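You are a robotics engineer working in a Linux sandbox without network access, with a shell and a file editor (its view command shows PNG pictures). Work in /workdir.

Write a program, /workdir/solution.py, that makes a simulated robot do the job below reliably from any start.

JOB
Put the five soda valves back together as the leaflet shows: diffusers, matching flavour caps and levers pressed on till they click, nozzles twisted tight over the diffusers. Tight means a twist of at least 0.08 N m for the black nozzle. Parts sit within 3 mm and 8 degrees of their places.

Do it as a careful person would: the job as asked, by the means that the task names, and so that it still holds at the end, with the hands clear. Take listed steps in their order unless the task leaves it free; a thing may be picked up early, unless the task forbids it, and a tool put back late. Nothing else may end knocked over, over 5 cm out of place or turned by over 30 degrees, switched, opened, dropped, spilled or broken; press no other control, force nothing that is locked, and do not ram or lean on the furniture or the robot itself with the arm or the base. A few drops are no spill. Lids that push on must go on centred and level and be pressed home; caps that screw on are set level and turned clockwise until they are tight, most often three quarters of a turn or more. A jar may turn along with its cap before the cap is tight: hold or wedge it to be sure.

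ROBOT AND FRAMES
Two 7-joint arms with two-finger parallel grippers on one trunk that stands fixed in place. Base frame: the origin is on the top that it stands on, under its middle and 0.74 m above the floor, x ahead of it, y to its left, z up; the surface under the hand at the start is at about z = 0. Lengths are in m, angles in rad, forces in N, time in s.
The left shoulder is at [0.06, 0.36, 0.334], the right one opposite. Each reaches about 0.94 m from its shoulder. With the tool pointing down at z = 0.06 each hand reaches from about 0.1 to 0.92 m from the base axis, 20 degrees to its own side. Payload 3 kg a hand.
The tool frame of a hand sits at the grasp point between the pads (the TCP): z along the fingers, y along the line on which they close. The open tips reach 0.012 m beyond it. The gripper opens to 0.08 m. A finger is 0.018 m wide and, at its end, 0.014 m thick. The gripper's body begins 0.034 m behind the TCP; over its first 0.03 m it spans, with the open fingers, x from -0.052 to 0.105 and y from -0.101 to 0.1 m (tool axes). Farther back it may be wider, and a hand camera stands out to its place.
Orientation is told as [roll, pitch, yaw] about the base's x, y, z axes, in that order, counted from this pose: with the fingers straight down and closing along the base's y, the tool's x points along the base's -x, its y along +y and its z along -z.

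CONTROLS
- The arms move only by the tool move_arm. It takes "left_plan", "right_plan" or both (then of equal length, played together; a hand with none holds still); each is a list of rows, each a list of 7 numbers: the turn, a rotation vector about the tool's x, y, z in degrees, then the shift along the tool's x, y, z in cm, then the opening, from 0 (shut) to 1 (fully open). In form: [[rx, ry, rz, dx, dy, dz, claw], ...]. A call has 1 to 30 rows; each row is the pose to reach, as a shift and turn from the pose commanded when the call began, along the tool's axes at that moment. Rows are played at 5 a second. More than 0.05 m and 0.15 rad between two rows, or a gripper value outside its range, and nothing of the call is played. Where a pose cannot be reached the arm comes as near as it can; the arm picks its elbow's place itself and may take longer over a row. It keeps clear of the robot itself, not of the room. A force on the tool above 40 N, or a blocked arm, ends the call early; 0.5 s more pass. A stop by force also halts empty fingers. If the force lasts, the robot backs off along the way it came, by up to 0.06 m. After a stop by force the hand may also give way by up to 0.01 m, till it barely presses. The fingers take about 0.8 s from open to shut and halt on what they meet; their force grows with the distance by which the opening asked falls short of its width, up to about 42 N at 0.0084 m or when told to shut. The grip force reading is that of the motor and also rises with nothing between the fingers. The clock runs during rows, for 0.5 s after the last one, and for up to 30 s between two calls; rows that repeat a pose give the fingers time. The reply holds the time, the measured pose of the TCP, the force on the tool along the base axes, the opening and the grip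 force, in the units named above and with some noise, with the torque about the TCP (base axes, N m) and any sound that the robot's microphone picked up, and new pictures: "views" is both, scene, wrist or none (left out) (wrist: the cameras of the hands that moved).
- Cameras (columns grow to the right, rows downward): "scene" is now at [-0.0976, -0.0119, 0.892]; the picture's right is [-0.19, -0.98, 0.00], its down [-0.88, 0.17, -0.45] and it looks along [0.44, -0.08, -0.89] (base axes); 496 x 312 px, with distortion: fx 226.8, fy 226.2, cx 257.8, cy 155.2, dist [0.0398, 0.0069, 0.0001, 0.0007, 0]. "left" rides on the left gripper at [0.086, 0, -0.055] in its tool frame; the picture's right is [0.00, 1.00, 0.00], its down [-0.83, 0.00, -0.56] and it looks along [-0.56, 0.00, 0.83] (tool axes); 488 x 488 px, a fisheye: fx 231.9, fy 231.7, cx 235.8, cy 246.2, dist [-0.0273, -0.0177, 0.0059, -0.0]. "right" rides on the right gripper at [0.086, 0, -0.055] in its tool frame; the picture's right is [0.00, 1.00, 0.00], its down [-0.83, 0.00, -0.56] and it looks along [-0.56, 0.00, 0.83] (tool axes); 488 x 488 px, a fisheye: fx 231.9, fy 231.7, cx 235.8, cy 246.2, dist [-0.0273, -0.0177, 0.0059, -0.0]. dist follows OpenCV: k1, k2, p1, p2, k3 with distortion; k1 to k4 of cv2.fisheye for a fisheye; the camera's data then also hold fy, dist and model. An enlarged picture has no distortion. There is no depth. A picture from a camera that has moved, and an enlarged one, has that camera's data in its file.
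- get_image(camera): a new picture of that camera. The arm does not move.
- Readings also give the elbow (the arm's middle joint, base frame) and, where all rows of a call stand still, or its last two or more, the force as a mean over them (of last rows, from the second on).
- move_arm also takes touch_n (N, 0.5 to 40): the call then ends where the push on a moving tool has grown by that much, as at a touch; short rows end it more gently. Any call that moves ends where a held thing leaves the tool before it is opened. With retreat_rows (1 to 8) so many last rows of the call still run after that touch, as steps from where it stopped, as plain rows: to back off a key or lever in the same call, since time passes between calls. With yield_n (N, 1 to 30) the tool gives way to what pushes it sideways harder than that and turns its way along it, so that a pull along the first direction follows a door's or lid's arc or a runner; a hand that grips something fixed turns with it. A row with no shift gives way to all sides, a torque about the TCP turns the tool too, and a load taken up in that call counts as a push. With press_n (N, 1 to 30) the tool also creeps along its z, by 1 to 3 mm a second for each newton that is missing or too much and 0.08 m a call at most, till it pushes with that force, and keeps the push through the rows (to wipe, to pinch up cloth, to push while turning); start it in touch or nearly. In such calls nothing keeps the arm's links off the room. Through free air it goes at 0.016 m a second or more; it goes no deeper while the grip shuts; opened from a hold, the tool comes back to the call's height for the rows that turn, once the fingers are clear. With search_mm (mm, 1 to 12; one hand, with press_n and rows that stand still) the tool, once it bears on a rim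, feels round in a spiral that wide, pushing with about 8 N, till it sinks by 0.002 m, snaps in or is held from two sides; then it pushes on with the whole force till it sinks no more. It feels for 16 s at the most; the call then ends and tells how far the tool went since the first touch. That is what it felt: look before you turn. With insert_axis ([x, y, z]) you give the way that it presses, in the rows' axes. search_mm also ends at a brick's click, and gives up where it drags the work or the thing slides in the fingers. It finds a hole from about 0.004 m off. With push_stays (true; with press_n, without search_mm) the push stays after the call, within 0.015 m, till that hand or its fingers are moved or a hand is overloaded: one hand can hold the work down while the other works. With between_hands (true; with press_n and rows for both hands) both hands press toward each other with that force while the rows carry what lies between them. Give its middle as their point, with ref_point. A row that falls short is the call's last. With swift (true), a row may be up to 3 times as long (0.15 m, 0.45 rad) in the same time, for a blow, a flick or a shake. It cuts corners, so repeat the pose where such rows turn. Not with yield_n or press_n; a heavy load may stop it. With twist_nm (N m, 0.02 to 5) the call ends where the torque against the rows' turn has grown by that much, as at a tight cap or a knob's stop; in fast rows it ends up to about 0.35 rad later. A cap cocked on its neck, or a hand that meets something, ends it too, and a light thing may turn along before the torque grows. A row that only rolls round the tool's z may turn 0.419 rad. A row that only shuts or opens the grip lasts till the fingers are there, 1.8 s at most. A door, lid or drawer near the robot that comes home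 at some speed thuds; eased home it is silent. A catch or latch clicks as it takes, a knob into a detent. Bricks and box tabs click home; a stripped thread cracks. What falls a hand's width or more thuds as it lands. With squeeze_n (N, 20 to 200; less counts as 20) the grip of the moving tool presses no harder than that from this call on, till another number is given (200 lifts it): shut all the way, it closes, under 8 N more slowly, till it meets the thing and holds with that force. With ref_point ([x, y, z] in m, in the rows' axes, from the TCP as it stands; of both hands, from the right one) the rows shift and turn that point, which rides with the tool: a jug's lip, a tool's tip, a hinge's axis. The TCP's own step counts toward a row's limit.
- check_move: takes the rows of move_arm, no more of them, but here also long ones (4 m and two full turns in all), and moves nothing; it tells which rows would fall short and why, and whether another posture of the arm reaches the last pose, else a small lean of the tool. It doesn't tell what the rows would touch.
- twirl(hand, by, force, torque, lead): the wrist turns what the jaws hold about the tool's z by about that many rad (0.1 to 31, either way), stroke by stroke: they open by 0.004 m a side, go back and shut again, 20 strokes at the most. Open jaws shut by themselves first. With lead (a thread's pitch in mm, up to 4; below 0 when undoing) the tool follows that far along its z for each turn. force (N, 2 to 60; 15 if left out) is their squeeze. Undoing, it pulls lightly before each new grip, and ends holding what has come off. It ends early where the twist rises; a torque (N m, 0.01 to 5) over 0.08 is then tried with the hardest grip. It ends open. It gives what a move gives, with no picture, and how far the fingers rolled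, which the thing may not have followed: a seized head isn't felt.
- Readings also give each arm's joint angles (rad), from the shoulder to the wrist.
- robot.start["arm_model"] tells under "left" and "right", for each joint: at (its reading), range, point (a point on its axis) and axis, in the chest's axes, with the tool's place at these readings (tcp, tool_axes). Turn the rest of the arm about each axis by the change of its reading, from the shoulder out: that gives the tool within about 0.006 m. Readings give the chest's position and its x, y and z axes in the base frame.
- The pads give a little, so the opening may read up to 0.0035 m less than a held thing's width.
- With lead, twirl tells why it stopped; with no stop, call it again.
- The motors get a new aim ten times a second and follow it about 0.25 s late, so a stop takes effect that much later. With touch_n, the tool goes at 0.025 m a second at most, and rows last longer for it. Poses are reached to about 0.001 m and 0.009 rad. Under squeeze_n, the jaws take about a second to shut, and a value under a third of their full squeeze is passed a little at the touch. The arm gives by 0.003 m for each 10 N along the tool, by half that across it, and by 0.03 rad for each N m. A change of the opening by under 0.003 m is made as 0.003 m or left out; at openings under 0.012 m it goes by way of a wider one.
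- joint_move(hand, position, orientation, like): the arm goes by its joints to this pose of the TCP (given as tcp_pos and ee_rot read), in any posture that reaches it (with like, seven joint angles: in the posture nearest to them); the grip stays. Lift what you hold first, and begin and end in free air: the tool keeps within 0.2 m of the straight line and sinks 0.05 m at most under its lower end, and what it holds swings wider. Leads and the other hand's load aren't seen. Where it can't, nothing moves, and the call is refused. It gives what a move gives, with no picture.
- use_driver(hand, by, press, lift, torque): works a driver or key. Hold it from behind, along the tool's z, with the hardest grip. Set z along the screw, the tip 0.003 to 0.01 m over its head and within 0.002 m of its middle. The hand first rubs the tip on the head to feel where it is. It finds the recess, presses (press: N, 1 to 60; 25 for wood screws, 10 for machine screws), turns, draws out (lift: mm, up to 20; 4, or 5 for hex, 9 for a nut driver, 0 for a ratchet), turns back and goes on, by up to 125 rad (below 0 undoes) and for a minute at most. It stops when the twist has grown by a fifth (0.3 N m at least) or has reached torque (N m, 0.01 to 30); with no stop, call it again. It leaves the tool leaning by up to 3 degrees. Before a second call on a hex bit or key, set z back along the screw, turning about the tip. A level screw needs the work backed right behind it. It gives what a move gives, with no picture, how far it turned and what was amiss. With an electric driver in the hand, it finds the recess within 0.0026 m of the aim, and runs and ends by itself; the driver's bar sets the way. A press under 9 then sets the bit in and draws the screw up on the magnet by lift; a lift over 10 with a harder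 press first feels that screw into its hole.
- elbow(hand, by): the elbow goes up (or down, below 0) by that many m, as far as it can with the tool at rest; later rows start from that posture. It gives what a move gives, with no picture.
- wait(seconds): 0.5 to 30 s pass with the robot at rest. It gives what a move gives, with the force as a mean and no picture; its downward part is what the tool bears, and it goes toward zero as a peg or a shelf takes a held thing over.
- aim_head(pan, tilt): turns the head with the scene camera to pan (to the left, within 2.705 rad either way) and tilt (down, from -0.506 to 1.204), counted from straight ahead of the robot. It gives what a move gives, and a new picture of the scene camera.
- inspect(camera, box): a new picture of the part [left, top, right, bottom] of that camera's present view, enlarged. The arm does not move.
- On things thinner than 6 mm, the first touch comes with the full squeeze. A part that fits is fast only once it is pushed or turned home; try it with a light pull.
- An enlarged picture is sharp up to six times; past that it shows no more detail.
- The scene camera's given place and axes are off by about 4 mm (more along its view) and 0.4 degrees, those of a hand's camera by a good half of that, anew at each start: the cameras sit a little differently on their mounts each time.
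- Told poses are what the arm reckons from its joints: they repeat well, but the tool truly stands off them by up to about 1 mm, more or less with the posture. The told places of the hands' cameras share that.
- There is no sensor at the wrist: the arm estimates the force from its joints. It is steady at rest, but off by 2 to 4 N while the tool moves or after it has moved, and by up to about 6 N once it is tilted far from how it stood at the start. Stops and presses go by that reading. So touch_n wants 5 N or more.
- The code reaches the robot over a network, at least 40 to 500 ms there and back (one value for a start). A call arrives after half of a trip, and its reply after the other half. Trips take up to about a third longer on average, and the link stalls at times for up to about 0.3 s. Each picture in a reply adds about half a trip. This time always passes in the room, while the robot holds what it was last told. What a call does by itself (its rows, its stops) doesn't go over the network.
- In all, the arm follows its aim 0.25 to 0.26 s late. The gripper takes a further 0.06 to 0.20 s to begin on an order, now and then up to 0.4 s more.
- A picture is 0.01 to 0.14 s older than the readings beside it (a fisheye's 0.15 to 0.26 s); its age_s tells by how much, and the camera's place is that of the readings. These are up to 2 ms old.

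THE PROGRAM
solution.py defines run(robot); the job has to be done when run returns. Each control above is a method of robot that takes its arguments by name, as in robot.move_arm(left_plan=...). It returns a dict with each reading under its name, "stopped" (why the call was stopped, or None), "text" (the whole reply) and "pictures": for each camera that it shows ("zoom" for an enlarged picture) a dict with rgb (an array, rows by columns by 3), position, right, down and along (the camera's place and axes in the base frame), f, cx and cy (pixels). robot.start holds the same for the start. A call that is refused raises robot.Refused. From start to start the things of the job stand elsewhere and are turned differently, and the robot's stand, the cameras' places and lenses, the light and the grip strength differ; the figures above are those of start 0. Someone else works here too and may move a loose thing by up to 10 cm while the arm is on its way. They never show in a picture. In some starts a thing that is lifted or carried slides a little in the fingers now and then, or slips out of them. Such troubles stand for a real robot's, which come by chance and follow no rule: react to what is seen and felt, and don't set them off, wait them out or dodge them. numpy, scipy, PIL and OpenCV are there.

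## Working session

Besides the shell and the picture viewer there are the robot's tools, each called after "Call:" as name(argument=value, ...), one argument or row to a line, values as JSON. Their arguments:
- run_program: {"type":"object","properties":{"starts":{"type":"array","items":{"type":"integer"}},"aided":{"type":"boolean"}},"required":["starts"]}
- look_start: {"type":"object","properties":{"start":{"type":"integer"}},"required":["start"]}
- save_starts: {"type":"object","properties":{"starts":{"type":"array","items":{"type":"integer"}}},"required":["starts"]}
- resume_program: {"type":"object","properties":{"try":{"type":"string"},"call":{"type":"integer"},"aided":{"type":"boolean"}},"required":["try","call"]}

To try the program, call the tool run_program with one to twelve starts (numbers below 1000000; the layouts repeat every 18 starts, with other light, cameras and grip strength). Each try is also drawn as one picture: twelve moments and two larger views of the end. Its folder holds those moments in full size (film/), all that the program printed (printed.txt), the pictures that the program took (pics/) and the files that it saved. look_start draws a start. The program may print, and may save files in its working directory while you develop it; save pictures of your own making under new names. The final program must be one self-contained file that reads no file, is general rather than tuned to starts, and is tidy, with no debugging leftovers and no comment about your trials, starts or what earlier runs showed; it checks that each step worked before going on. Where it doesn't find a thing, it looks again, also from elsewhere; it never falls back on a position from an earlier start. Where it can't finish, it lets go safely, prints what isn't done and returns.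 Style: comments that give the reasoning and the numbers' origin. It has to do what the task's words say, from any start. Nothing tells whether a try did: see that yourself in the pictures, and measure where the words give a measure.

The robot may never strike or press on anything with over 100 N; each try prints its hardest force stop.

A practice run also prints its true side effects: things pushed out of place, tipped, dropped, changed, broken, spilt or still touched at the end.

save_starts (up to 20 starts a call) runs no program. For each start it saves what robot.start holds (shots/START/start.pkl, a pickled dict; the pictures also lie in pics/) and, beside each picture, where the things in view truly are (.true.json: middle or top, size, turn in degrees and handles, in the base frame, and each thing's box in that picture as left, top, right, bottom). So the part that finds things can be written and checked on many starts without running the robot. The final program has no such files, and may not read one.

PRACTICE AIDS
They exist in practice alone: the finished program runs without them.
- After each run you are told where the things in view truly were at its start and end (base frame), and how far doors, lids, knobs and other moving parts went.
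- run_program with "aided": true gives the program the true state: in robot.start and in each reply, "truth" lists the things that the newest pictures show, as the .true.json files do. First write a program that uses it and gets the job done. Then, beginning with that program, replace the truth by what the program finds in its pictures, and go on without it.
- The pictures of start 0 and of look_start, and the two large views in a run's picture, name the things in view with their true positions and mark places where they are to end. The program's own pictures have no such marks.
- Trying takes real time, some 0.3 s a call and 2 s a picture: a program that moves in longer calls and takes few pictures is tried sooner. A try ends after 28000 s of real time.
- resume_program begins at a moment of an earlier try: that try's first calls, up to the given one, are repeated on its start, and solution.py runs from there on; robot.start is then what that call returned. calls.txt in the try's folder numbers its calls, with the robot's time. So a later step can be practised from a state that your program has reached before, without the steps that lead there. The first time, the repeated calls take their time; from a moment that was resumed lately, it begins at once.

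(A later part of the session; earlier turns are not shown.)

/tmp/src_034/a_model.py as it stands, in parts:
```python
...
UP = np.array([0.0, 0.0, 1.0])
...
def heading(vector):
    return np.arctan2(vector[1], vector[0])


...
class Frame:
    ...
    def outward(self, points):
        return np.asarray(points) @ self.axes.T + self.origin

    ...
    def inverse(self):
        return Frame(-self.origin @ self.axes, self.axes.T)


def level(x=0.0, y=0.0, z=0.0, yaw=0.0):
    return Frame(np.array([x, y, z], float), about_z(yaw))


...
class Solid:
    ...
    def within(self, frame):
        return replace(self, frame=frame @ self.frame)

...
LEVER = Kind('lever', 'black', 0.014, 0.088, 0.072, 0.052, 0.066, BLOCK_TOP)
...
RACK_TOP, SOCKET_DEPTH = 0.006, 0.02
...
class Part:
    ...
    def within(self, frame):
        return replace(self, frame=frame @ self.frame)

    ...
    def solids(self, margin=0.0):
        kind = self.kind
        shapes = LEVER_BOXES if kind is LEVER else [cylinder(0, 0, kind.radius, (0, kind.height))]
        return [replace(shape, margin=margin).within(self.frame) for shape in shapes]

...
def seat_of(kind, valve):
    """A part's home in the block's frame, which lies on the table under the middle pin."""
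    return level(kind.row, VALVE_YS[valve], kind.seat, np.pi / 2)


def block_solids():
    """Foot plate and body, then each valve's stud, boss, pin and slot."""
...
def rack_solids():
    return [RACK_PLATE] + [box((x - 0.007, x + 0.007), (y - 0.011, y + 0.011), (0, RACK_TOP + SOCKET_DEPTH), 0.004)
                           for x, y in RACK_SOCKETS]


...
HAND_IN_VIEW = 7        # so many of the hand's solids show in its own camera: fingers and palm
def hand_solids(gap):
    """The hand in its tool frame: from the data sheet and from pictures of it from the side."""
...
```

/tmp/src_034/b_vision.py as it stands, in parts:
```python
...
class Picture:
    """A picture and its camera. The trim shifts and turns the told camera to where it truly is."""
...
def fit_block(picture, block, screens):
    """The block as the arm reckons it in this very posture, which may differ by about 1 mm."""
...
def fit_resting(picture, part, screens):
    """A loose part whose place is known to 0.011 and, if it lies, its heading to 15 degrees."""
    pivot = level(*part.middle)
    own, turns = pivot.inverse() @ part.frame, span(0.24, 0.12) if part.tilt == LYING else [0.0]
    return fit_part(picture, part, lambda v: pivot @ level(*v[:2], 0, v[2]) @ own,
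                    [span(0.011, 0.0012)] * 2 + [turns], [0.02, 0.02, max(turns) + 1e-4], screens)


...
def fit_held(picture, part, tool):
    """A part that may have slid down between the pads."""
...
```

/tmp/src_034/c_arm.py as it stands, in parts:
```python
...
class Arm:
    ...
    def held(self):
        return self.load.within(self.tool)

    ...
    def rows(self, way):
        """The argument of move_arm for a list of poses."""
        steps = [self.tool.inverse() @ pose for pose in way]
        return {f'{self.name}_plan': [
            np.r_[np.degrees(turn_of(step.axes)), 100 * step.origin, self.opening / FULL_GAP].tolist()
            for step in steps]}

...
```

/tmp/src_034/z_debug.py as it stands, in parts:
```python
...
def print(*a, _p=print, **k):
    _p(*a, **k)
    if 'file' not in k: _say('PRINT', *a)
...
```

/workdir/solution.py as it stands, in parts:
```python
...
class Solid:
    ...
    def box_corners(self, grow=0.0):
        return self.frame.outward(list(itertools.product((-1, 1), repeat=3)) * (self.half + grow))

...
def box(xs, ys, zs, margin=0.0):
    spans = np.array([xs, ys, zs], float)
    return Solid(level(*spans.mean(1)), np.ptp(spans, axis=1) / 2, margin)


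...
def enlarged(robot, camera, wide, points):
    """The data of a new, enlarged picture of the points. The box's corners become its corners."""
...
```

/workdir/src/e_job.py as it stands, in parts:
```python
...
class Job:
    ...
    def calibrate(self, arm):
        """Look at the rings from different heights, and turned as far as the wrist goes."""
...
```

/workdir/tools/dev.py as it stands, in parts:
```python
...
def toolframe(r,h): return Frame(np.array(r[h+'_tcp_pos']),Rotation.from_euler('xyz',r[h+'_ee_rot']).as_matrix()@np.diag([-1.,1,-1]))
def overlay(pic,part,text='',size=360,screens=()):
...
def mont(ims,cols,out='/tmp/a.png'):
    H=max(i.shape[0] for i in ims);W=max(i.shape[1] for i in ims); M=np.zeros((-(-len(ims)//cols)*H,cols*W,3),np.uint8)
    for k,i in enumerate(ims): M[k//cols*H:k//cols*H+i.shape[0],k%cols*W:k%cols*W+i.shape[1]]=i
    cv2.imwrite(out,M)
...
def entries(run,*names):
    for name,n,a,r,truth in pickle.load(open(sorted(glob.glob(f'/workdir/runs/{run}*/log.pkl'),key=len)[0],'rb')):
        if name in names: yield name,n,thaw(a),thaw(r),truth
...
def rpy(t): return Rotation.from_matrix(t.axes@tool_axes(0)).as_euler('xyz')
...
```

Call:
resume_program(
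  try="035_start210",
  call=715,
  aided=true,
)

```text
start 210: the program ran to its end; ended at 1309 s after 6 calls; force stops 0; side effects: valve lever0 is still touched; picture: runs/036_start210/film.png
truly, at the start (base frame, m): white diffuser middle [0.544, 0.048, 0.011], turned 13.0 degrees; white diffuser middle [0.411, 0.08, 0.011], turned 124.0 degrees; white diffuser middle [0.223, 0.004, 0.011], turned -87.0 degrees; white diffuser middle [0.56, 0.297, 0.011], turned 69.0 degrees; white diffuser middle [0.244, 0.245, 0.011], turned 159.0 degrees; black nozzle middle [0.342, 0.208, 0.022], turned -92.0 degrees; black nozzle middle [0.198, -0.056, 0.022], turned -92.0 degrees; black nozzle middle [0.269, -0.057, 0.022], turned 25.0 degrees; black nozzle middle [0.457, 0.217, 0.022], turned -1.0 degrees; black nozzle middle [0.651, 0.14, 0.022], turned 8.0 degrees; brown flavour cap middle [0.3, -0.455, 0.009], turned -92.0 degrees; orange flavour cap middle [0.2, -0.195, 0.009], turned -133.0 degrees; blue flavour cap middle [0.274, -0.312, 0.009], turned -175.0 degrees; green flavour cap middle [0.144, -0.436, 0.009], turned 107.0 degrees; red flavour cap middle [0.496, -0.573, 0.009], turned 130.0 degrees; cup lever middle [0.425, -0.405, 0.05], turned -90.0 degrees
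truly, at the end (base frame, m): white diffuser middle [0.365, -0.13, 0.067], turned -67.0 degrees; white diffuser middle [0.365, 0.006, 0.067], turned 70.0 degrees; white diffuser middle [0.365, -0.062, 0.067], turned 147.0 degrees; black nozzle middle [0.365, -0.266, 0.072], turned 119.0 degrees; black nozzle middle [0.365, -0.062, 0.072], turned 20.0 degrees; black nozzle middle [0.365, -0.198, 0.072], turned -95.0 degrees; black nozzle middle [0.365, -0.13, 0.072], turned -136.0 degrees; black nozzle middle [0.365, 0.006, 0.072], turned -141.0 degrees; brown flavour cap middle [0.313, 0.006, 0.059], turned 72.0 degrees; orange flavour cap middle [0.313, -0.062, 0.059], turned 36.0 degrees; blue flavour cap middle [0.313, -0.13, 0.059], turned 174.0 degrees; green flavour cap middle [0.313, -0.198, 0.059], turned 36.0 degrees; red flavour cap middle [0.313, -0.266, 0.059], turned -125.0 degrees; cup lever middle [0.416, -0.001, 0.159], turned -90.0 degrees; cup lever middle [0.425, -0.465, 0.05], turned -90.0 degrees; cup lever middle [0.417, -0.13, 0.094], turned -90.0 degrees
{'left_tcp_pos': [0.3099, 0.3597, 0.6206], 'left_ee_rot': [-0.002, 0.386, 0.0], 'right_tcp_pos': [0.4161, 0.007, 0.1864], 'right_ee_rot': [-0.002, 0.0, 1.571], 'right_finger_gap': 0.0076, 'right_grip_force': 27.2}
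right {'name': 'cup lever', 'centre': [0.416, -0.001, 0.159], 'size': [0.028, 0.008, 0.088], 'yaw': -90.0, 'tilt': 0, 'foot_top_z': [0.115, 0.203]}
left {'name': 'cup lever', 'centre': [0.416, -0.001, 0.159], 'size': [0.028, 0.008, 0.088], 'yaw': -90.0, 'tilt': 0, 'foot_top_z': [0.115, 0.203]}
scene {'name': 'cup lever', 'centre': [0.416, -0.001, 0.159], 'size': [0.028, 0.008, 0.088], 'yaw': -90.0, 'tilt': 0, 'foot_top_z': [0.115, 0.203]}
```

Call:
resume_program(
  try="035_start210",
  call=709,
  aided=true,
)

```text
start 210: the program ran to its end; ended at 1302 s after 6 calls; force stops 0; side effects: valve lever0 is still touched; picture: runs/037_start210/film.png
truly, at the start (base frame, m): white diffuser middle [0.544, 0.048, 0.011], turned 13.0 degrees; white diffuser middle [0.411, 0.08, 0.011], turned 124.0 degrees; white diffuser middle [0.223, 0.004, 0.011], turned -87.0 degrees; white diffuser middle [0.56, 0.297, 0.011], turned 69.0 degrees; white diffuser middle [0.244, 0.245, 0.011], turned 159.0 degrees; black nozzle middle [0.342, 0.208, 0.022], turned -92.0 degrees; black nozzle middle [0.198, -0.056, 0.022], turned -92.0 degrees; black nozzle middle [0.269, -0.057, 0.022], turned 25.0 degrees; black nozzle middle [0.457, 0.217, 0.022], turned -1.0 degrees; black nozzle middle [0.651, 0.14, 0.022], turned 8.0 degrees; brown flavour cap middle [0.3, -0.455, 0.009], turned -92.0 degrees; orange flavour cap middle [0.2, -0.195, 0.009], turned -133.0 degrees; blue flavour cap middle [0.274, -0.312, 0.009], turned -175.0 degrees; green flavour cap middle [0.144, -0.436, 0.009], turned 107.0 degrees; red flavour cap middle [0.496, -0.573, 0.009], turned 130.0 degrees; cup lever middle [0.425, -0.405, 0.05], turned -90.0 degrees
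truly, at the end (base frame, m): white diffuser middle [0.365, -0.266, 0.067], turned -148.0 degrees; black nozzle middle [0.365, -0.266, 0.072], turned 119.0 degrees; black nozzle middle [0.365, -0.062, 0.072], turned 20.0 degrees; black nozzle middle [0.365, -0.198, 0.072], turned -95.0 degrees; black nozzle middle [0.365, -0.13, 0.072], turned -136.0 degrees; black nozzle middle [0.365, 0.006, 0.072], turned -141.0 degrees; brown flavour cap middle [0.313, 0.006, 0.059], turned 72.0 degrees; orange flavour cap middle [0.313, -0.062, 0.059], turned 36.0 degrees; blue flavour cap middle [0.313, -0.13, 0.059], turned 174.0 degrees; green flavour cap middle [0.313, -0.198, 0.059], turned 36.0 degrees; red flavour cap middle [0.313, -0.266, 0.059], turned -125.0 degrees; cup lever middle [0.425, -0.405, 0.116], turned -91.0 degrees; cup lever middle [0.425, -0.465, 0.05], turned -90.0 degrees; cup lever middle [0.417, -0.13, 0.094], turned -90.0 degrees; cup lever middle [0.485, -0.435, 0.05], turned -90.0 degrees; cup lever middle [0.485, -0.495, 0.05], turned -90.0 degrees
{'left_tcp_pos': [0.3101, 0.36, 0.6204], 'left_ee_rot': [-0.001, 0.386, 0.0], 'right_tcp_pos': [0.4245, -0.397, 0.1432], 'right_ee_rot': [0.0, 0.007, 1.544], 'right_finger_gap': 0.0076, 'right_grip_force': 26.6}
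right {'name': 'cup lever', 'centre': [0.425, -0.405, 0.116], 'size': [0.028, 0.008, 0.088], 'yaw': -91.0, 'tilt': 0, 'foot_top_z': [0.072, 0.16]}
left {'name': 'cup lever', 'centre': [0.425, -0.405, 0.116], 'size': [0.028, 0.008, 0.088], 'yaw': -91.0, 'tilt': 0, 'foot_top_z': [0.072, 0.16]}
scene {'name': 'cup lever', 'centre': [0.425, -0.405, 0.116], 'size': [0.028, 0.008, 0.088], 'yaw': -91.0, 'tilt': 0, 'foot_top_z': [0.072, 0.16]}
```

Call:
resume_program(
  try="034_start207",
  call=648,
  aided=true,
)

```text
start 207: the program ran to its end; ended at 1083 s after 6 calls; force stops 0; side effects: valve lever1 is still touched; picture: runs/038_start207/film.png
truly, at the start (base frame, m): white diffuser middle [0.586, 0.243, 0.011], turned -104.0 degrees; white diffuser middle [0.223, 0.371, 0.011], turned -127.0 degrees; white diffuser middle [0.28, 0.372, 0.011], turned 150.0 degrees; white diffuser middle [0.301, 0.447, 0.011], turned 65.0 degrees; white diffuser middle [0.283, 0.511, 0.011], turned 135.0 degrees; black nozzle middle [0.379, 0.346, 0.022], turned -111.0 degrees; black nozzle middle [0.104, 0.122, 0.022], turned -154.0 degrees; black nozzle middle [0.476, 0.016, 0.022], turned -101.0 degrees; black nozzle middle [0.265, 0.12, 0.022], turned 47.0 degrees; black nozzle middle [0.357, 0.278, 0.022], turned -92.0 degrees; brown flavour cap middle [0.406, -0.252, 0.009], turned 47.0 degrees; orange flavour cap middle [0.194, -0.102, 0.009], turned -168.0 degrees; blue flavour cap middle [0.52, -0.274, 0.009], turned -65.0 degrees; green flavour cap middle [0.457, -0.213, 0.009], turned 19.0 degrees; red flavour cap middle [0.293, -0.313, 0.009], turned 100.0 degrees; cup lever middle [0.425, -0.305, 0.05], turned -90.0 degrees
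truly, at the end (base frame, m): white diffuser middle [0.365, -0.03, 0.067], turned -99.0 degrees; white diffuser middle [0.365, -0.166, 0.067], turned 154.0 degrees; white diffuser middle [0.365, -0.098, 0.067], turned 75.0 degrees; black nozzle middle [0.365, -0.166, 0.072], turned -11.0 degrees; black nozzle middle [0.365, -0.098, 0.072], turned 37.0 degrees; black nozzle middle [0.365, 0.038, 0.072], turned 140.0 degrees; black nozzle middle [0.365, -0.03, 0.072], turned -176.0 degrees; black nozzle middle [0.365, 0.106, 0.072], turned 119.0 degrees; brown flavour cap middle [0.313, 0.106, 0.059], turned 132.0 degrees; orange flavour cap middle [0.313, 0.038, 0.059], turned -167.0 degrees; blue flavour cap middle [0.313, -0.03, 0.059], turned 80.0 degrees; green flavour cap middle [0.313, -0.098, 0.059], turned 89.0 degrees; red flavour cap middle [0.313, -0.166, 0.059], turned 86.0 degrees; cup lever middle [0.417, -0.03, 0.094], turned -90.0 degrees; cup lever middle [0.417, -0.166, 0.159], turned -90.0 degrees; cup lever middle [0.425, -0.425, 0.05], turned -90.0 degrees
{'left_tcp_pos': [0.3099, 0.36, 0.6206], 'left_ee_rot': [0.002, 0.382, -0.002], 'right_tcp_pos': [0.4172, -0.1667, 0.1872], 'right_ee_rot': [-0.002, 0.003, 1.576], 'right_finger_gap': 0.0075, 'right_grip_force': 26.6}
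scene {'name': 'cup lever', 'centre': [0.417, -0.166, 0.159], 'size': [0.028, 0.008, 0.088], 'yaw': -90.0, 'tilt': 1, 'foot_top_z': [0.115, 0.203]}
```

```bash
cd /workdir; cp /tmp/final_034.py solution.py; cat tools/dev.py; sed -n 1,58p src/b_vision.py; sed -n '/^def edge_/,$p' src/b_vision.py | head -5; grep -n "^def \|^# ---" src/b_vision.py
```

```text
import sys,pickle,glob,time,os
sys.path.insert(0,'/workdir/tools')
for f in sorted(glob.glob('/workdir/src/[a-y]_*.py')): exec(compile(open(f).read(),f,'exec'))
def toolframe(r,h): return Frame(np.array(r[h+'_tcp_pos']),Rotation.from_euler('xyz',r[h+'_ee_rot']).as_matrix()@np.diag([-1.,1,-1]))
def overlay(pic,part,text='',size=360,screens=()):
    e=part.edges(pic.eye,[*screens,*pic.screens]); px=pic.project(part.frame.outward(e[:,:3]))
    if not len(px): px=pic.project(part.middle[None])
    c=(px.max(0)+px.min(0))/2; w=max(np.ptp(px,axis=0).max()*0.85,30); s=size/2/w
    im=cv2.warpAffine(np.ascontiguousarray(pic.data['rgb'][...,::-1]),np.array([[s,0,size/2-s*c[0]],[0,s,size/2-s*c[1]]]),(size,size),flags=cv2.INTER_CUBIC)
    im=(255*(im/255.)**0.7).astype(np.uint8)
    for p in (px-c)*s+size/2: cv2.circle(im,(int(round(p[0])),int(round(p[1]))),1,(0,0,255) if part.colour not in('red','orange') else (0,255,0),-1)
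    for k,t in enumerate(text.split('\n')): cv2.putText(im,t,(2,12+13*k),0,0.42,(0,255,255))
    return im
def mont(ims,cols,out='/tmp/a.png'):
    H=max(i.shape[0] for i in ims);W=max(i.shape[1] for i in ims); M=np.zeros((-(-len(ims)//cols)*H,cols*W,3),np.uint8)
    for k,i in enumerate(ims): M[k//cols*H:k//cols*H+i.shape[0],k%cols*W:k%cols*W+i.shape[1]]=i
    cv2.imwrite(out,M)
def thaw(x):
    if isinstance(x,tuple) and x and isinstance(x[0],str) and x[0].startswith('@'):
        k=x[0][1:]
        if k=='Picture':
            d=dict(x[1]); d['rgb']=cv2.imdecode(d['rgb'],1); return Picture(d,x[2],thaw(x[3]))
        if k=='Kind': return globals()[x[1].upper()]
        if k=='grid': return grid(*zip(x[1],x[2]+CELL/2))
        if k=='Scene':
            s=Scene.__new__(Scene); s.caution=1; vars(s).update(thaw(x[1])); return s
        return globals()[k](*map(thaw,x[1:]))
    if isinstance(x,dict): return {thaw(k):thaw(v) for k,v in x.items()}
    if isinstance(x,(list,tuple)): return type(x)(thaw(v) for v in x)
    return x
def entries(run,*names):
    for name,n,a,r,truth in pickle.load(open(sorted(glob.glob(f'/workdir/runs/{run}*/log.pkl'),key=len)[0],'rb')):
        if name in names: yield name,n,thaw(a),thaw(r),truth
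np.set_printoptions(precision=4,suppress=True,linewidth=200)
class _R: pass
def make_arms():
    rb=_R(); rb.start=pickle.load(open('/workdir/shots/0/start.pkl','rb')); return [Arm(rb,'left'),Arm(rb,'right')]
def rpy(t): return Rotation.from_matrix(t.axes@tool_axes(0)).as_euler('xyz')
def put(arm,angles):
    t=arm.links(angles)[2]; arm.reading=dict(arm.reading); arm.reading[arm.name+'_joint angles']=angles; arm.reading[arm.name+'_tcp_pos']=t.origin; arm.reading[arm.name+'_ee_rot']=rpy(t); arm.reading[arm.name+'_finger_gap']=arm.opening

# ----------------------------------------------------------------------------------- pictures

class Picture:
    """A picture and its camera. The trim shifts and turns the told camera to where it truly is."""

    def __init__(self, data, trim=np.zeros(6), screens=()):
        self.data, self.trim = data, trim
        self.screens = list(screens)    # the camera's own hand, which hides part of the view
        self.told = Frame(np.array(data['position']),
                          np.c_[data['right'], data['down'], data['along']])
        self.camera = self.trimmed(trim)
        self.eye = self.camera.origin
        self.size = np.array(data['rgb'].shape[1::-1])

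    def trimmed(self, trim):
        return self.told @ Frame(trim[:3], Rotation.from_rotvec(trim[3:]).as_matrix())

    def project(self, points, camera=None):
        """Columns and rows of points. The told centre counts from the picture's corner."""
        x, y, z = np.moveaxis((camera or self.camera).inward(points), -1, 0)
        data, radius = self.data, np.hypot(x, y) + 1e-12
        if data.get('model') == 'fisheye':
            angle = np.minimum(np.arctan2(radius, z), 1.4)      # well outside the view the formula fails
            scale = angle * np.polyval([*data['dist'][::-1], 1], angle ** 2) / radius
        else:
            # Enlarged pictures are plain; the head's wide view only serves to aim them.
            scale = 1 / np.maximum(z, 1e-3)
        return np.stack([data['cx'] + data['f'] * x * scale,
                         data['cy'] + data.get('fy', data['f']) * y * scale], -1) - 0.5

    def shows(self, pixels):
        inside = ((pixels > 1) & (pixels < self.size - 2)).all(-1)
        if self.data.get('model') == 'fisheye':     # its picture is a disc with a dark rim
            off_centre = np.linalg.norm(pixels - [self.data['cx'], self.data['cy']], axis=-1)
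            inside &= off_centre < 0.48 * self.size[0]
        return inside

    def pixel_at(self, point):
        """The length that one pixel spans at a point."""
        return np.linalg.norm(point - self.eye) / self.data['f']

    def scaled(self, factor):
        data = {**self.data, **{name: self.data[name] * factor for name in ('f', 'cx', 'cy')}}
        data['rgb'] = cv2.resize(np.asarray(data['rgb'], np.float32), None, fx=factor, fy=factor,
                                 interpolation=cv2.INTER_AREA if factor < 1 else cv2.INTER_LINEAR)
        return Picture(data, self.trim, self.screens)

    @cached_property
    def rgb(self):
        return cv2.GaussianBlur(np.asarray(self.data['rgb'], np.float32), (0, 0), 0.7)

    @cached_property
    def tones(self):
        """The root evens out the contrast of edges in the light and in the shade."""
        return np.sqrt(self.rgb + 4)


def edge_pixels(picture, frame, edges, camera=None):
    """Where the points of the edges fall in the picture, and the directions across them."""
    pixels = picture.project(frame.outward(edges[:, :3]), camera)
    along = picture.project(frame.outward(edges[:, :3] + 1e-4 * edges[:, 3:]), camera) - pixels
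    return pixels, unit(along[:, ::-1] * [1, -1])
2:# ----------------------------------------------------------------------------------- pictures
59:def enlarged(robot, camera, wide, points):
71:def sample(image, pixels):
77:# ------------------------------------------------------------------- finding things by colour
82:def grid(xs, ys):
86:def grid_round(frame):
91:def distances(solid, cells, z):
95:def top_view(picture, cells, z, screens=(), grow=0.003):
107:def table_colour(rgb, seen):
115:def misfits(ratios):
124:def colours(rgb, seen, locally=False):
146:def colour_shares(pictures, cells, z, screens=()):
154:def locate(pictures, cells, pattern, screens=()):
195:def table_bounds(pictures, cells):
208:def find_furniture(pictures, head_pictures):
222:def ring_flavours(pictures, block):
234:def find_levers(pictures, rack):
243:def patchiness(votes, seen, radius):
253:def find_parts(pictures, cells, sought, screens):
272:def find_changes(before, now, cells, plates, furniture, parts):
298:# -------------------------------------------------------------------- measuring things by edges
303:def edge_pixels(picture, frame, edges, camera=None):
310:def contrast(tones, pixels, across):
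316:def nearest_edges(picture, pixels, across, reach):
329:def fit_edges(pictures, predict, start, spread, reaches):
351:def ring_edges():
356:def visible_rings(picture, block, screens):
363:def calibrate(pictures, block, screens):
378:def fit_block(picture, block, screens):
389:def fit_part(picture, part, frame_for, ranges, spread, screens=()):
421:def span(limit, step):
425:def fit_resting(picture, part, screens):
433:def likeness(picture, part):
449:def darkness(picture, lever):
458:def propped(lever, solids):
474:def fit_fallen_lever(picture, guesses, solids):
493:def fit_fallen(picture, part, screens):
505:def fit_seated(picture, part, screens):
514:def fit_held(picture, part, tool):
```

```bash
cd /workdir; sed -n '154,193p;234,241p;298,432p' src/b_vision.py; sed -n '490,512p' src/b_vision.py; for n in 731 761 869 976; do cat runs/035_start210/pics/${n}_zoom.json | cut -c1-50; echo; done
```

```text
def locate(pictures, cells, pattern, screens=()):
    """The level frame in which a pattern fits best, and how well (up to 1).

    The pattern lists (colour, weight, z, xs, ys): points where the colour must or must not be.
    The things of the work place face the robot, so turns of up to 30 degrees are tried."""
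    shares = {z: colour_shares(pictures, cells, z, screens) for z in {entry[2] for entry in pattern}}
    pad, (rows, columns) = 160, cells.shape[:2]     # no pattern reaches that many cells from its middle
    layers = [np.pad(cv2.GaussianBlur(shares[z][colour], (0, 0), 1.5), pad)
              for colour, _, z, _, _ in pattern]
    best = (-np.inf, None)
    for yaw in np.radians(np.arange(-30, 31, 1.5)):
        total = np.zeros((rows, columns), np.float32)
        for layer, (_, weight, _, xs, ys) in zip(layers, pattern):
            points = np.array(list(itertools.product(xs, ys))) @ about_z(yaw)[:2, :2].T
            for i, j in (points / CELL).round().astype(int) + pad:
                total += layer[i:i + rows, j:j + columns] * (weight / len(points))
        if total.max() > best[0]:
            best = (total.max(), level(*cells.reshape(-1, 2)[total.argmax()], 0, yaw))
    return best[1], best[0]


# The block is known by its five rings and five white bosses, rack and leaflet by their white
# outlines: points just inside an outline count for a place, points just outside against it.
BLOCK_PATTERN = (
    ('vivid', 0.6, BLOCK_TOP, CAP.row + np.array([-0.009, 0.009]), [*VALVE_YS - 0.009, *VALVE_YS + 0.009]),
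    ('vivid', -0.3, BLOCK_TOP, [CAP.row], [*VALVE_YS - 0.022, *VALVE_YS + 0.022]),
    ('vivid', -0.3, BLOCK_TOP, [CAP.row + 0.022], VALVE_YS),
    ('white', 0.4, BLOCK_TOP, [-0.005, 0.005], VALVE_YS))
RACK_PATTERN = (
    ('white', 0.5, RACK_TOP, [-0.046, 0.046], np.linspace(-0.08, 0.08, 7)),
    ('white', 0.5, RACK_TOP, np.linspace(-0.045, 0.045, 5), [-0.081, 0, 0.081]),
    ('white', -0.5, RACK_TOP, [-0.054, 0.054], np.linspace(-0.08, 0.08, 7)),
    ('white', -0.5, RACK_TOP, np.linspace(-0.045, 0.045, 5), [-0.089, 0.089]))
LEAFLET_PATTERN = (
    ('white', 0.4, 0.0, [0.005], np.linspace(-0.205, 0.205, 11)),
    ('white', -0.4, 0.0, [-0.005], np.linspace(-0.205, 0.205, 11)),
    ('white', 0.3, 0.04, [0.04 * np.tan(LEAFLET_LEAN)], [-0.205, 0.205]),
    ('white', -0.3, 0.04, [0.04 * np.tan(LEAFLET_LEAN)], [-0.215, 0.215]),
    ('white', 0.3, 0.12, [0.12 * np.tan(LEAFLET_LEAN)], np.linspace(-0.2, 0.2, 11)))

def find_levers(pictures, rack):
    """The levers that stand in the rack: a paddle covers half of a small disc round its middle."""
    cells = grid_round(rack)
    black = colour_shares(pictures, cells, RACK_TOP + LEVER.grip)['black']
    levers = [Part(LEVER, 'black', rack @ level(*xy, RACK_TOP, np.pi / 2)) for xy in RACK_SOCKETS]
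    return [lever for lever in levers
            if black[np.linalg.norm(cells - lever.middle[:2], axis=-1) < 0.008].mean() > 0.25]

# -------------------------------------------------------------------- measuring things by edges

FINE_PIXEL = 0.00025    # at this scale most of the grain is gone, and all close-ups are judged alike


def edge_pixels(picture, frame, edges, camera=None):
    """Where the points of the edges fall in the picture, and the directions across them."""
    pixels = picture.project(frame.outward(edges[:, :3]), camera)
    along = picture.project(frame.outward(edges[:, :3] + 1e-4 * edges[:, 3:]), camera) - pixels
    return pixels, unit(along[:, ::-1] * [1, -1])


def contrast(tones, pixels, across):
    """How clearly the colour steps across these places, from 0 to 1."""
    step = np.linalg.norm(sample(tones, pixels + across) - sample(tones, pixels - across), axis=-1)
    return step ** 2 / (step ** 2 + 0.6 ** 2)     # grain alone makes steps of about 0.2


def nearest_edges(picture, pixels, across, reach):
    """The clearest step within reach (pixels) of each place, and a weight for it."""
    shifts = np.linspace(-reach, reach, 41)
    line = pixels[:, None] + shifts[:, None] * across[:, None]
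    step = np.linalg.norm(sample(picture.tones, line + across[:, None])
                          - sample(picture.tones, line - across[:, None]), axis=-1)
    peak = np.zeros(step.shape, bool)
    peak[:, 1:-1] = (step[:, 1:-1] >= step[:, :-2]) & (step[:, 1:-1] > step[:, 2:])
    clear = peak * step ** 2 / (step ** 2 + 0.6 ** 2)
    chosen = np.arange(len(line)), (clear * (1 - 0.4 * (shifts / reach) ** 2)).argmax(1)
    return line[chosen], clear[chosen]


def fit_edges(pictures, predict, start, spread, reaches):
    """Parameters that bring predicted edges onto those seen; each is about 0 give or take its
    spread. predict(parameters) gives edge_pixels for every picture. Also tells which share of
    the edges is really there."""
    values = np.array(start, float)
    for reach in reaches:
        found = [(across, *nearest_edges(picture, pixels, across, reach))
                 for picture, (pixels, across) in zip(pictures, predict(values))]

        def misses(trial):
            return np.concatenate([((pixels - seen) * across).sum(1)
                                   for (pixels, _), (across, seen, _) in zip(predict(trial), found)])

        weights = np.concatenate([clear for _, _, clear in found])
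        for _ in range(2):
            # Steps that belong to something else lie far off and lose their say.
            say = np.sqrt(weights / (1 + (3 * misses(values) / reach) ** 2)) * 3 / reach
            values = least_squares(lambda trial: np.r_[say * misses(trial), trial / spread],
                                   values, x_scale=spread, max_nfev=4).x
    return values, np.mean(np.minimum(3 * weights, 1) / (1 + (2 * misses(values) / reach) ** 4))


def ring_edges():
    ring = circle_edge(RING_RADIUS, BLOCK_TOP + 0.0003)
    return np.vstack([ring + [CAP.row, y, 0, 0, 0, 0] for y in VALVE_YS])


def visible_rings(picture, block, screens):
    edges = ring_edges()
    points = block.outward(edges[:, :3])
    return edges[in_sight(points, picture.eye, [*screens, *picture.screens])
                 & picture.shows(picture.project(points))]


def calibrate(pictures, block, screens):
    """A hand camera's trim and the block's frame, from views of the rings from several sides:
    an error of the mount turns with the hand, while the rings stay."""
    rings = [visible_rings(picture, block, screens) for picture in pictures]

    def predict(values):
        return [edge_pixels(picture, block @ level(*values[6:]), edges, picture.trimmed(values[:6]))
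                for picture, edges in zip(pictures, rings)]

    # The data sheet puts the mount within about 2 mm and 0.004 rad.
    spread = np.array([0.002, 0.002, 0.004] + [0.004] * 3 + [0.005, 0.005, 0.001, 0.03])
    values, support = fit_edges(pictures, predict, np.zeros(10), spread, (12, 8, 5, 3, 2))
    return values[:6], block @ level(*values[6:]), support


def fit_block(picture, block, screens):
    """The block as the arm reckons it in this very posture, which may differ by about 1 mm."""
    edges = visible_rings(picture, block, screens)
    if len(edges) < 20:
        return block
    values, support = fit_edges(
        [picture], lambda values: [edge_pixels(picture, block @ level(*values), edges)],
        np.zeros(3), np.array([0.0005, 0.0005, 0.0003]), (4, 2.5, 2))
    return block @ level(*values) if support > 0.5 else block


def fit_part(picture, part, frame_for, ranges, spread, screens=()):
    """Measure a part. frame_for(parameters) places it; each parameter is tried over its range.
    Gives the part and the share of its edges that the picture bears out."""
    picture = picture.scaled(picture.pixel_at(part.middle) / FINE_PIXEL)
    screens = [solid for solid in (*screens, *picture.screens)
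               if solid.distance(np.linspace(part.middle, picture.eye, 20)).min() < 0.06]

    def edges_for(values):
        return replace(part, frame=frame_for(values)).edges(picture.eye, screens)

    trials = np.array(list(itertools.product(*ranges)), float)
    edges = edges_for(trials.mean(0))
    if len(edges) < 20:
        return part, 0.0
    # The ranges' steps move an edge by up to about 1 mm, so edges are widened to that.
    tones = cv2.GaussianBlur(picture.tones, (0, 0), 1.8)
    pixels, across = map(np.array, zip(*(edge_pixels(picture, frame_for(t), edges) for t in trials)))
    along = across[..., ::-1] * [1, -1]
    scores = (contrast(tones, pixels, 2 * across) - contrast(tones, pixels, 2 * along)).mean(1)
    results = [(part, 0.0)]
    # The five best trials that differ by more than that 1 mm are refined.
    while scores.max() > -1 and len(results) < 6:
        start = scores.argmax()
        scores[np.abs(pixels - pixels[start]).mean((1, 2)) < 4] = -1
        shown = max(edges_for(trials[start]), edges[::2], key=len)
        values, support = fit_edges(
            [picture], lambda values: [edge_pixels(picture, frame_for(values), shown)],
            trials[start], np.array(spread), (7, 4, 2.5))
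        results.append((replace(part, frame=frame_for(values)), support))
    return max(results, key=lambda result: result[1])


def span(limit, step):
    return np.arange(-limit, limit + step / 2, step)


def fit_resting(picture, part, screens):
    """A loose part whose place is known to 0.011 and, if it lies, its heading to 15 degrees."""
    pivot = level(*part.middle)
    own, turns = pivot.inverse() @ part.frame, span(0.24, 0.12) if part.tilt == LYING else [0.0]
    return fit_part(picture, part, lambda v: pivot @ level(*v[:2], 0, v[2]) @ own,
                    [span(0.011, 0.0012)] * 2 + [turns], [0.02, 0.02, max(turns) + 1e-4], screens)


    return seen, darkness(picture, seen)


def fit_fallen(picture, part, screens):
    """A loose part that may rest in any way. The way that was expected gets the benefit of doubt."""
    spot = level(*part.middle[:2], part.bottom, heading(part.axis))
    spots = [spot @ level(yaw=yaw) for yaw in np.radians(np.arange(0, 360, 30))]
    if part.kind is LEVER:
        guesses = [part.resting(spot, LYING, on_edge) for spot in spots for on_edge in (False, True)]
        return fit_fallen_lever(picture, guesses, screens)
    guesses = [part.resting(spot), part.resting(spot, UPSIDE_DOWN), *(part.resting(spot, LYING) for spot in spots)]
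    return max((fit_resting(picture, guess, screens) for guess in guesses),
               key=lambda result: likeness(picture, result[0]) + 0.05 * result[0].axis @ part.axis)


def fit_seated(picture, part, screens):
    """A part that may stand beside its seat, or too high by up to the depth of a lever's slot."""
    aside = unit(np.cross(picture.eye - part.middle, UP))
    results = [fit_part(picture, part, lambda v: level(*v[0] * aside + v[1] * UP) @ part.frame,
                        [span(0.0036, 0.0012), heights], [0.02] * 2, screens)
               for heights in (span(0.0012, 0.0012), span(0.006, 0.0012) + 0.0084)]
    return max(results, key=lambda result: result[1])

{"position": [0.4214, -0.6042, 0.1973], "right": [

{"position": [0.4251, -0.4849, 0.197], "right": [-

{"position": [0.4833, -0.5779, 0.1973], "right": [

{"position": [0.424, -0.5471, 0.1974], "right": [-
```

```bash
cd /workdir; cat > tools/racks.py <<'E'
from dev import *
out=[]
for d in sorted(glob.glob('/workdir/runs/03[23]_*')):
    run=os.path.basename(d); rows=[]; held=[]
    for name,n,a,r,truth in entries(run,'fit_resting','fit_held','find_levers'):
        if name=='find_levers': out.append(('rack',run,n,a,truth)); continue
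        if a[1].kind is not LEVER or not a[1].in_rack: continue
        T=[t for t in truth if 'lever' in t['name']]
        if not T: continue
        mid=lambda p:p.frame.outward(UP*.044)
        t=min(T,key=lambda t:np.linalg.norm(mid(r[0])-t['centre']))
        if np.linalg.norm(mid(r[0])-t['centre'])>.025: continue
        f=lambda v:'%.1f,%.1f,%.1f'%tuple(1000*v)
        if name=='fit_resting': rows.append(f"{f(mid(a[1])-t['centre'])[:-4]}>{f(mid(r[0])-t['centre'])[:-4]}")
        else: held.append(f(mid(r[0])-t['centre'])+f"/{t['tilt']}")
    print(run[4:],' '.join(rows)); print('      held',' '.join(held))
E
cd tools; python3 racks.py
```

```text
start72 2.6,3.8,>0.3,1.4 1.8,2.2,>0.4,0.3 1.0,3.8,>0.3,0.2 -0.6,3.8,>0.3,0.3
      held 0.2,1.5,-0.3/0 0.0,-0.1,0.1/0 0.8,0.5,-0.2/0 -0.1,0.2,0.4/0
start73 0.6,0.2,>0.7,-0.1 -1.0,0.2,>0.2,-0.1 -2.6,0.2,>-0.1,-0.2
      held 0.4,-0.5,-0.2/0 -0.0,-0.4,0.1/0 0.0,0.2,-0.0/0 -0.2,-0.1,-0.1/0
start74 -2.6,0.2,>1.0,-0.6 0.6,0.2,>0.9,-1.5 -1.0,0.2,>0.9,-1.5 -1.8,1.8,>1.1,-1.6
      held 1.4,-0.7,-0.2/0 0.8,-1.4,-0.0/0 0.9,-1.8,0.4/0 1.2,-1.6,-0.2/0
start75 4.6,1.8,>0.1,0.3
      held -0.1,0.0,-0.0/0
start79 2.6,1.8,>-0.2,-0.8
      held 0.3,-0.7,-0.2/0
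start84 
      held 
start86 0.6,1.8,>0.1,-0.6 -1.0,1.8,>0.1,-0.8 -2.6,1.8,>-0.0,-0.7
      held 0.2,-0.6,-0.7/0 0.2,-1.5,0.1/0 0.1,-1.0,-0.1/0
start87 2.6,1.8,>-0.7,-0.5 1.0,1.8,>-0.4,-0.7
      held -0.6,-0.7,-0.4/0 -1.2,-0.7,0.3/0
start88 2.6,1.8,>0.0,0.1 1.0,1.8,>-0.4,-0.3
      held -0.7,0.0,-0.2/0
start156 -1.0,-1.0,>-0.2,-1.0 -1.0,-1.0,>0.1,-0.4 -1.0,-1.0,>-0.3,-1.3
      held -0.3,-1.1,-4.1/0 -0.2,0.3,0.2/1 -0.2,-1.7,0.1/0
start76 2.6,5.8,>0.1,-1.0 0.1,-1.0>-0.1,-0.3 1.0,5.8,>0.1,-1.1
      held -0.2,-0.3,-0.4/0 0.2,-1.2,0.1/0
start77 -1.0,1.0,>-0.4,-1.0 -1.0,1.0,>-0.3,0.1
      held 0.3,-1.1,0.2/0 -0.1,-0.0,0.1/0
start78 2.6,-0.2,>0.0,-0.5 1.0,-0.2,>-0.1,-0.6 0.2,-1.8,>-0.3,-0.6 -0.6,-0.2,>0.0,-0.6
      held 0.7,-0.4,0.1/0 0.3,-0.9,-0.1/0 -0.4,-1.2,-0.1/0 0.5,-0.9,-0.4/0
start80 0.6,1.8,>0.2,0.8 -0.2,0.2,>0.5,1.0 -1.0,1.8,>0.7,-0.4 -2.6,1.8,>0.5,0.2
      held -0.3,1.3,-0.5/0 -1.1,-0.1,0.6/0 -0.4,0.4,6.0/1 -0.1,0.9,0.4/0
start81 -1.0,1.0,>0.1,-0.1
      held 0.7,0.1,-0.1/0
start82 0.6,1.8,>0.3,0.1 -1.0,1.8,>0.3,-0.1
      held 0.5,0.4,-0.2/0 -0.3,0.3,-0.7/0
start83 0.6,1.8,>-0.2,-0.1 -1.0,1.8,>0.0,0.1
      held -0.7,-0.5,-0.4/0 -0.2,0.3,0.2/0 -0.2,0.8,-0.4/0 -0.1,-0.5,0.3/0
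start85 -0.6,-0.2,>-0.1,0.1 1.0,-0.2,>0.1,-1.2 2.6,-0.2,>-0.1,0.1
      held 0.0,0.1,-0.1/0 0.0,-1.2,0.2/0 -0.1,0.4,-0.6/0 0.2,-0.3,-0.3/0
start89 -2.6,0.2,>-0.5,-0.4
      held -1.0,-0.8,-0.2/0 -0.8,0.2,0.1/0
```

```bash
cd /workdir; ls runs/034_start207/pics | grep -E "right.png" | head -12 | tr '\n' ' '; cat runs/034_start207/pics/702_right.json; cat > tools/offline.py <<'E'
from dev import *
import json
def load(run,name,trim=np.zeros(6),gap=0.08):
    d=json.load(open(f'/workdir/runs/{run}/pics/{name}.json')); d['rgb']=cv2.imread(f'/workdir/runs/{run}/pics/{name}.png')[...,::-1].copy()
    p=Picture(d); tool=p.told@CAM.inverse()
    return Picture(d,trim,[s.within(tool) for s in hand_solids(gap+0.001)][:HAND_IN_VIEW]),tool
_s=pickle.load(open('/workdir/shots/0/start.pkl','rb'))
def setcam(run):
    global CAM
    CAM=toolframe(_s,'right').inverse()@Picture(_s['pictures']['right']).told
def calib(run,block):
    setcam(run)
    names=sorted([os.path.basename(p)[:-4] for p in glob.glob(f'/workdir/runs/{run}/pics/*_right.png')],key=lambda n:int(n.split('_')[0]))[1:6]
    pics=[load(run,n)[0] for n in names]
    return calibrate(pics,block,[s.within(block) for s in block_solids()])
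E
cat > /tmp/t.py <<'E'
import sys; sys.path.insert(0,'/workdir/tools')
from offline import *
import offline
run='034_start207'
trim,block,sup=calib(run,level(.365,-.03)); print(trim,block.origin,sup)
pr=pickle.load(open('/workdir/runs/038_start207/probe.pkl','rb')); T=toolframe(pr['start'],'right')
offline.CAM=T.inverse()@Picture(pr['right'][0]).told
p,tool=load(run,'693_zoom',trim,0.03)
lev=Part(LEVER,'black',level(*tool.origin[:2],RACK_TOP,heading(tool.axes[:,0])+np.pi)); print(tool.origin,rpy(tool))
seen,s=fit_resting(p,lev,[x.within(level(.455,-.365)) for x in rack_solids()]); print(seen.frame.origin,s)
ims=[overlay(p,seen,size=500)]
p,tool=load(run,'703_zoom',trim,0.0075); print(tool.origin)
h=Part(LEVER,'black',level(*tool.origin-[0,0,.072],np.pi/2)); seen,s=fit_held(p,h,tool); print(seen.frame.origin,s)
ims.append(overlay(p,seen,size=500))
p,tool=load(run,'702_right',trim,0.0075); b=fit_block(p,block,h.solids()); print((b@seat_of(LEVER,0)).origin)
for c in ('left_zoom','scene_zoom'): ims.append(cv2.resize(pr[c]['rgb'][...,::-1],(500,500)))
mont(ims,4)
E
python3 /tmp/t.py
```

```text
000_right.png 061_right.png 067_right.png 074_right.png 080_right.png 086_right.png 162_right.png 196_right.png 296_right.png 310_right.png 335_right.png 351_right.png {"position": [0.4175, -0.2519, 0.2418], "right": [-1.0, -0.0046, -0.0004], "down": [-0.004, 0.8288, 0.5596], "along": [-0.0023, 0.5596, -0.8288], "f": 231.9, "cx": 235.8, "cy": 246.2, "fy": 231.7, "dist": [-0.0273, -0.0177, 0.0059, -0.0], "model": "fisheye", "age_s": 0.176}[ 0.0003  0.0013 -0.0045 -0.0043  0.002   0.0015] [ 0.3647 -0.0301 -0.0004] 0.9745678116041504
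[ 0.4259 -0.364   0.143 ] [0.0019 0.0017 1.6004]
[ 0.4246 -0.365   0.006 ] 0.7386930405076965
[ 0.417  -0.1667  0.1872]
[ 0.4169 -0.1667  0.1152] 0.9049381949816495
[ 0.4163 -0.1659  0.0497]
```

View /tmp/a.png

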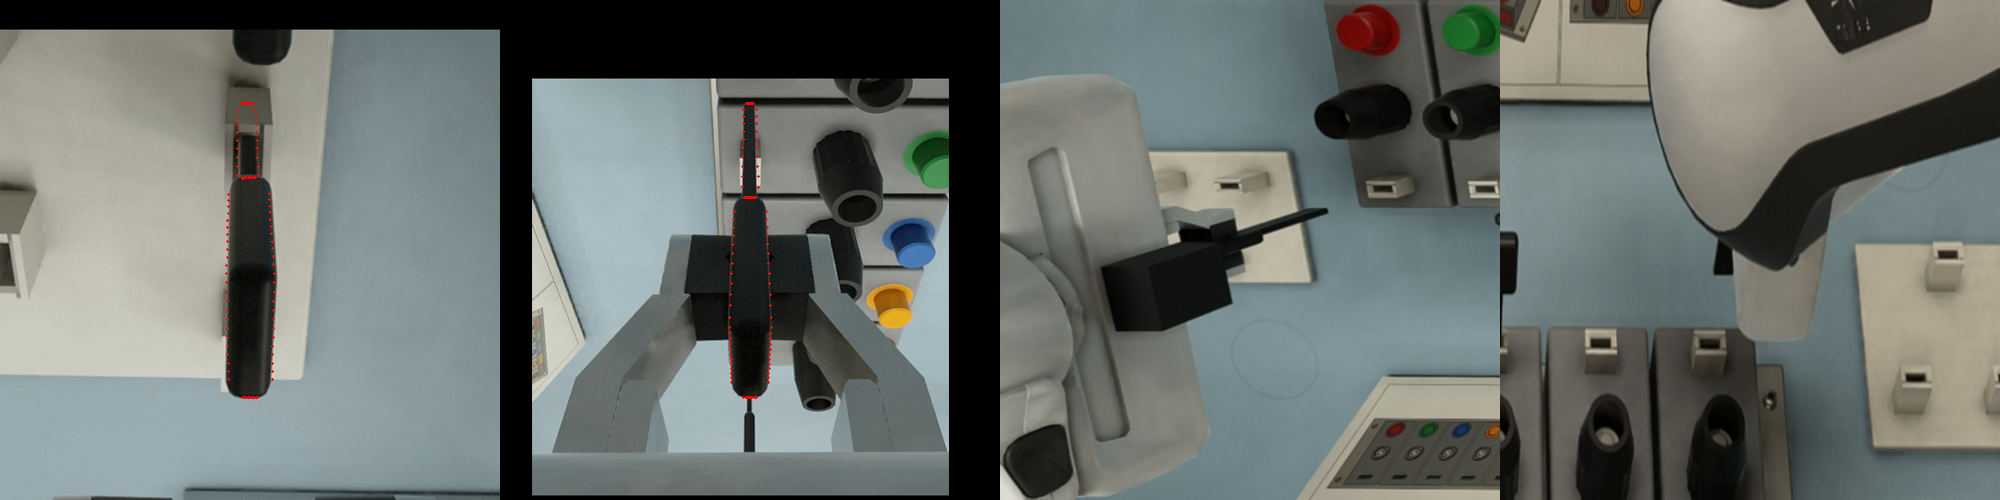

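```bash
cd /workdir; md5sum solution.py /tmp/final_034.py; cat > tools/probe_fit.py <<'E'

def run(robot):
    np.set_printoptions(precision=4, suppress=True, linewidth=200)
    def tell(tag, r):
        print(tag, *[r['right_' + k] for k in ('tcp_pos', 'ee_rot', 'contact_force', 'torque', 'finger_gap')], r.get('heard'), r.get('stopped'))
    tell('start', robot.start); print(robot.start['text'][:400])
    for cam in ('right', 'left', 'scene'):
        rep = robot.get_image(camera=cam)
        for t in rep.get('truth') or []:
            if 'lever' in t['name'] and t['centre'][2] > 0.09: print(cam, t)
        if cam != 'scene':
            enlarged(robot, cam, Picture(rep['pictures'][cam]), np.array([.417, -.166, .07]) + box((-0.03, 0.03), (-0.03, 0.03), (-0.02, 0.05)).box_corners())
E
cat /tmp/final_034.py tools/probe_fit.py > solution.py
```

```text
c01e44b8b1487e50a78ace6bc34c5c0c  solution.py
c01e44b8b1487e50a78ace6bc34c5c0c  /tmp/final_034.py
```

Call:
resume_program(
  try="034_start207",
  call=652,
  aided=true,
)

```text
start 207: the program ran to its end; ended at 1107 s after 5 calls; force stops 0; side effects: valve lever1 is still touched; picture: runs/039_start207/film.png
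truly, at the start (base frame, m): white diffuser middle [0.586, 0.243, 0.011], turned -104.0 degrees; white diffuser middle [0.223, 0.371, 0.011], turned -127.0 degrees; white diffuser middle [0.28, 0.372, 0.011], turned 150.0 degrees; white diffuser middle [0.301, 0.447, 0.011], turned 65.0 degrees; white diffuser middle [0.283, 0.511, 0.011], turned 135.0 degrees; black nozzle middle [0.379, 0.346, 0.022], turned -111.0 degrees; black nozzle middle [0.104, 0.122, 0.022], turned -154.0 degrees; black nozzle middle [0.476, 0.016, 0.022], turned -101.0 degrees; black nozzle middle [0.265, 0.12, 0.022], turned 47.0 degrees; black nozzle middle [0.357, 0.278, 0.022], turned -92.0 degrees; brown flavour cap middle [0.406, -0.252, 0.009], turned 47.0 degrees; orange flavour cap middle [0.194, -0.102, 0.009], turned -168.0 degrees; blue flavour cap middle [0.52, -0.274, 0.009], turned -65.0 degrees; green flavour cap middle [0.457, -0.213, 0.009], turned 19.0 degrees; red flavour cap middle [0.293, -0.313, 0.009], turned 100.0 degrees; cup lever middle [0.425, -0.305, 0.05], turned -90.0 degrees
truly, at the end (base frame, m): white diffuser middle [0.365, -0.166, 0.067], turned 154.0 degrees; white diffuser middle [0.365, -0.098, 0.067], turned 75.0 degrees; black nozzle middle [0.365, -0.166, 0.072], turned -11.0 degrees; black nozzle middle [0.365, -0.098, 0.072], turned 37.0 degrees; black nozzle middle [0.365, 0.038, 0.072], turned 140.0 degrees; black nozzle middle [0.365, -0.03, 0.072], turned -176.0 degrees; black nozzle middle [0.365, 0.106, 0.072], turned 119.0 degrees; brown flavour cap middle [0.313, 0.106, 0.059], turned 132.0 degrees; orange flavour cap middle [0.313, 0.038, 0.059], turned -167.0 degrees; blue flavour cap middle [0.313, -0.03, 0.059], turned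 80.0 degrees; green flavour cap middle [0.313, -0.098, 0.059], turned 89.0 degrees; red flavour cap middle [0.313, -0.166, 0.059], turned 86.0 degrees; cup lever middle [0.417, -0.03, 0.094], turned -90.0 degrees; cup lever middle [0.42, -0.164, 0.095], turned -90.0 degrees; cup lever middle [0.425, -0.425, 0.05], turned -90.0 degrees; cup lever middle [0.417, 0.106, 0.094], turned -90.0 degrees
start [0.4219, -0.1627, 0.1217] [0.023, 0.0, 1.574] [-11.5, 1.4, 9.7] [-0.03, 0.74, -0.15] 0.0081 None None
clock: 1105.4
left_tcp_pos: [0.31, 0.36, 0.6206]
left_ee_rot: [0.0, 0.382, -0.002]
left_contact_force: [-3.3, 1.0, -1.7]
left_mean force: [-3.3, 1.0, -1.77]
left_torque: [0.28, -0.31, -0.04]
left_finger_gap: 0.0177
left_grip_force: 0.1
left_joint angles: [0.0, -0.545, 0.0, 1.798, -0.002, 2.272, -0.002]
left_elbow: [-0.033, 0.36, 0.6471]
right_tcp_pos: [0.4219, -0.1627, 0.1217]
right_ee_rot: [0.023
right {'name': 'cup lever', 'centre': [0.417, -0.03, 0.094], 'size': [0.028, 0.008, 0.088], 'yaw': -90.0, 'tilt': 0, 'foot_top_z': [0.05, 0.138]}
right {'name': 'cup lever', 'centre': [0.42, -0.164, 0.095], 'size': [0.028, 0.008, 0.088], 'yaw': -89.0, 'tilt': 6, 'foot_top_z': [0.05, 0.14]}
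right {'name': 'cup lever', 'centre': [0.417, 0.106, 0.094], 'size': [0.028, 0.008, 0.088], 'yaw': -90.0, 'tilt': 0, 'foot_top_z': [0.05, 0.138]}
left {'name': 'cup lever', 'centre': [0.417, -0.03, 0.094], 'size': [0.028, 0.008, 0.088], 'yaw': -90.0, 'tilt': 0, 'foot_top_z': [0.05, 0.138]}
left {'name': 'cup lever', 'centre': [0.42, -0.164, 0.095], 'size': [0.028, 0.008, 0.088], 'yaw': -89.0, 'tilt': 6, 'foot_top_z': [0.05, 0.14]}
left {'name': 'cup lever', 'centre': [0.417, 0.106, 0.094], 'size': [0.028, 0.008, 0.088], 'yaw': -90.0, 'tilt': 0, 'foot_top_z': [0.05, 0.138]}
scene {'name': 'cup lever', 'centre': [0.417, -0.03, 0.094], 'size': [0.028, 0.008, 0.088], 'yaw': -90.0, 'tilt': 0, 'foot_top_z': [0.05, 0.138]}
scene {'name': 'cup lever', 'centre': [0.42, -0.164, 0.095], 'size': [0.028, 0.008, 0.088], 'yaw': -90.0, 'tilt': 6, 'foot_top_z': [0.05, 0.14]}
scene {'name': 'cup lever', 'centre': [0.417, 0.106, 0.094], 'size': [0.028, 0.008, 0.088], 'yaw': -90.0, 'tilt': 0, 'foot_top_z': [0.05, 0.138]}
```

```bash
cd /workdir; cp /tmp/final_034.py solution.py; ls -d runs/* | tail -1; ls $(ls -d runs/* | tail -1)/pics
```

```text
runs/039_start207
710_right.json
710_right.png
711_zoom.json
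711_zoom.png
712_left.json
712_left.png
713_zoom.json
713_zoom.png
714_scene.json
714_scene.png
```

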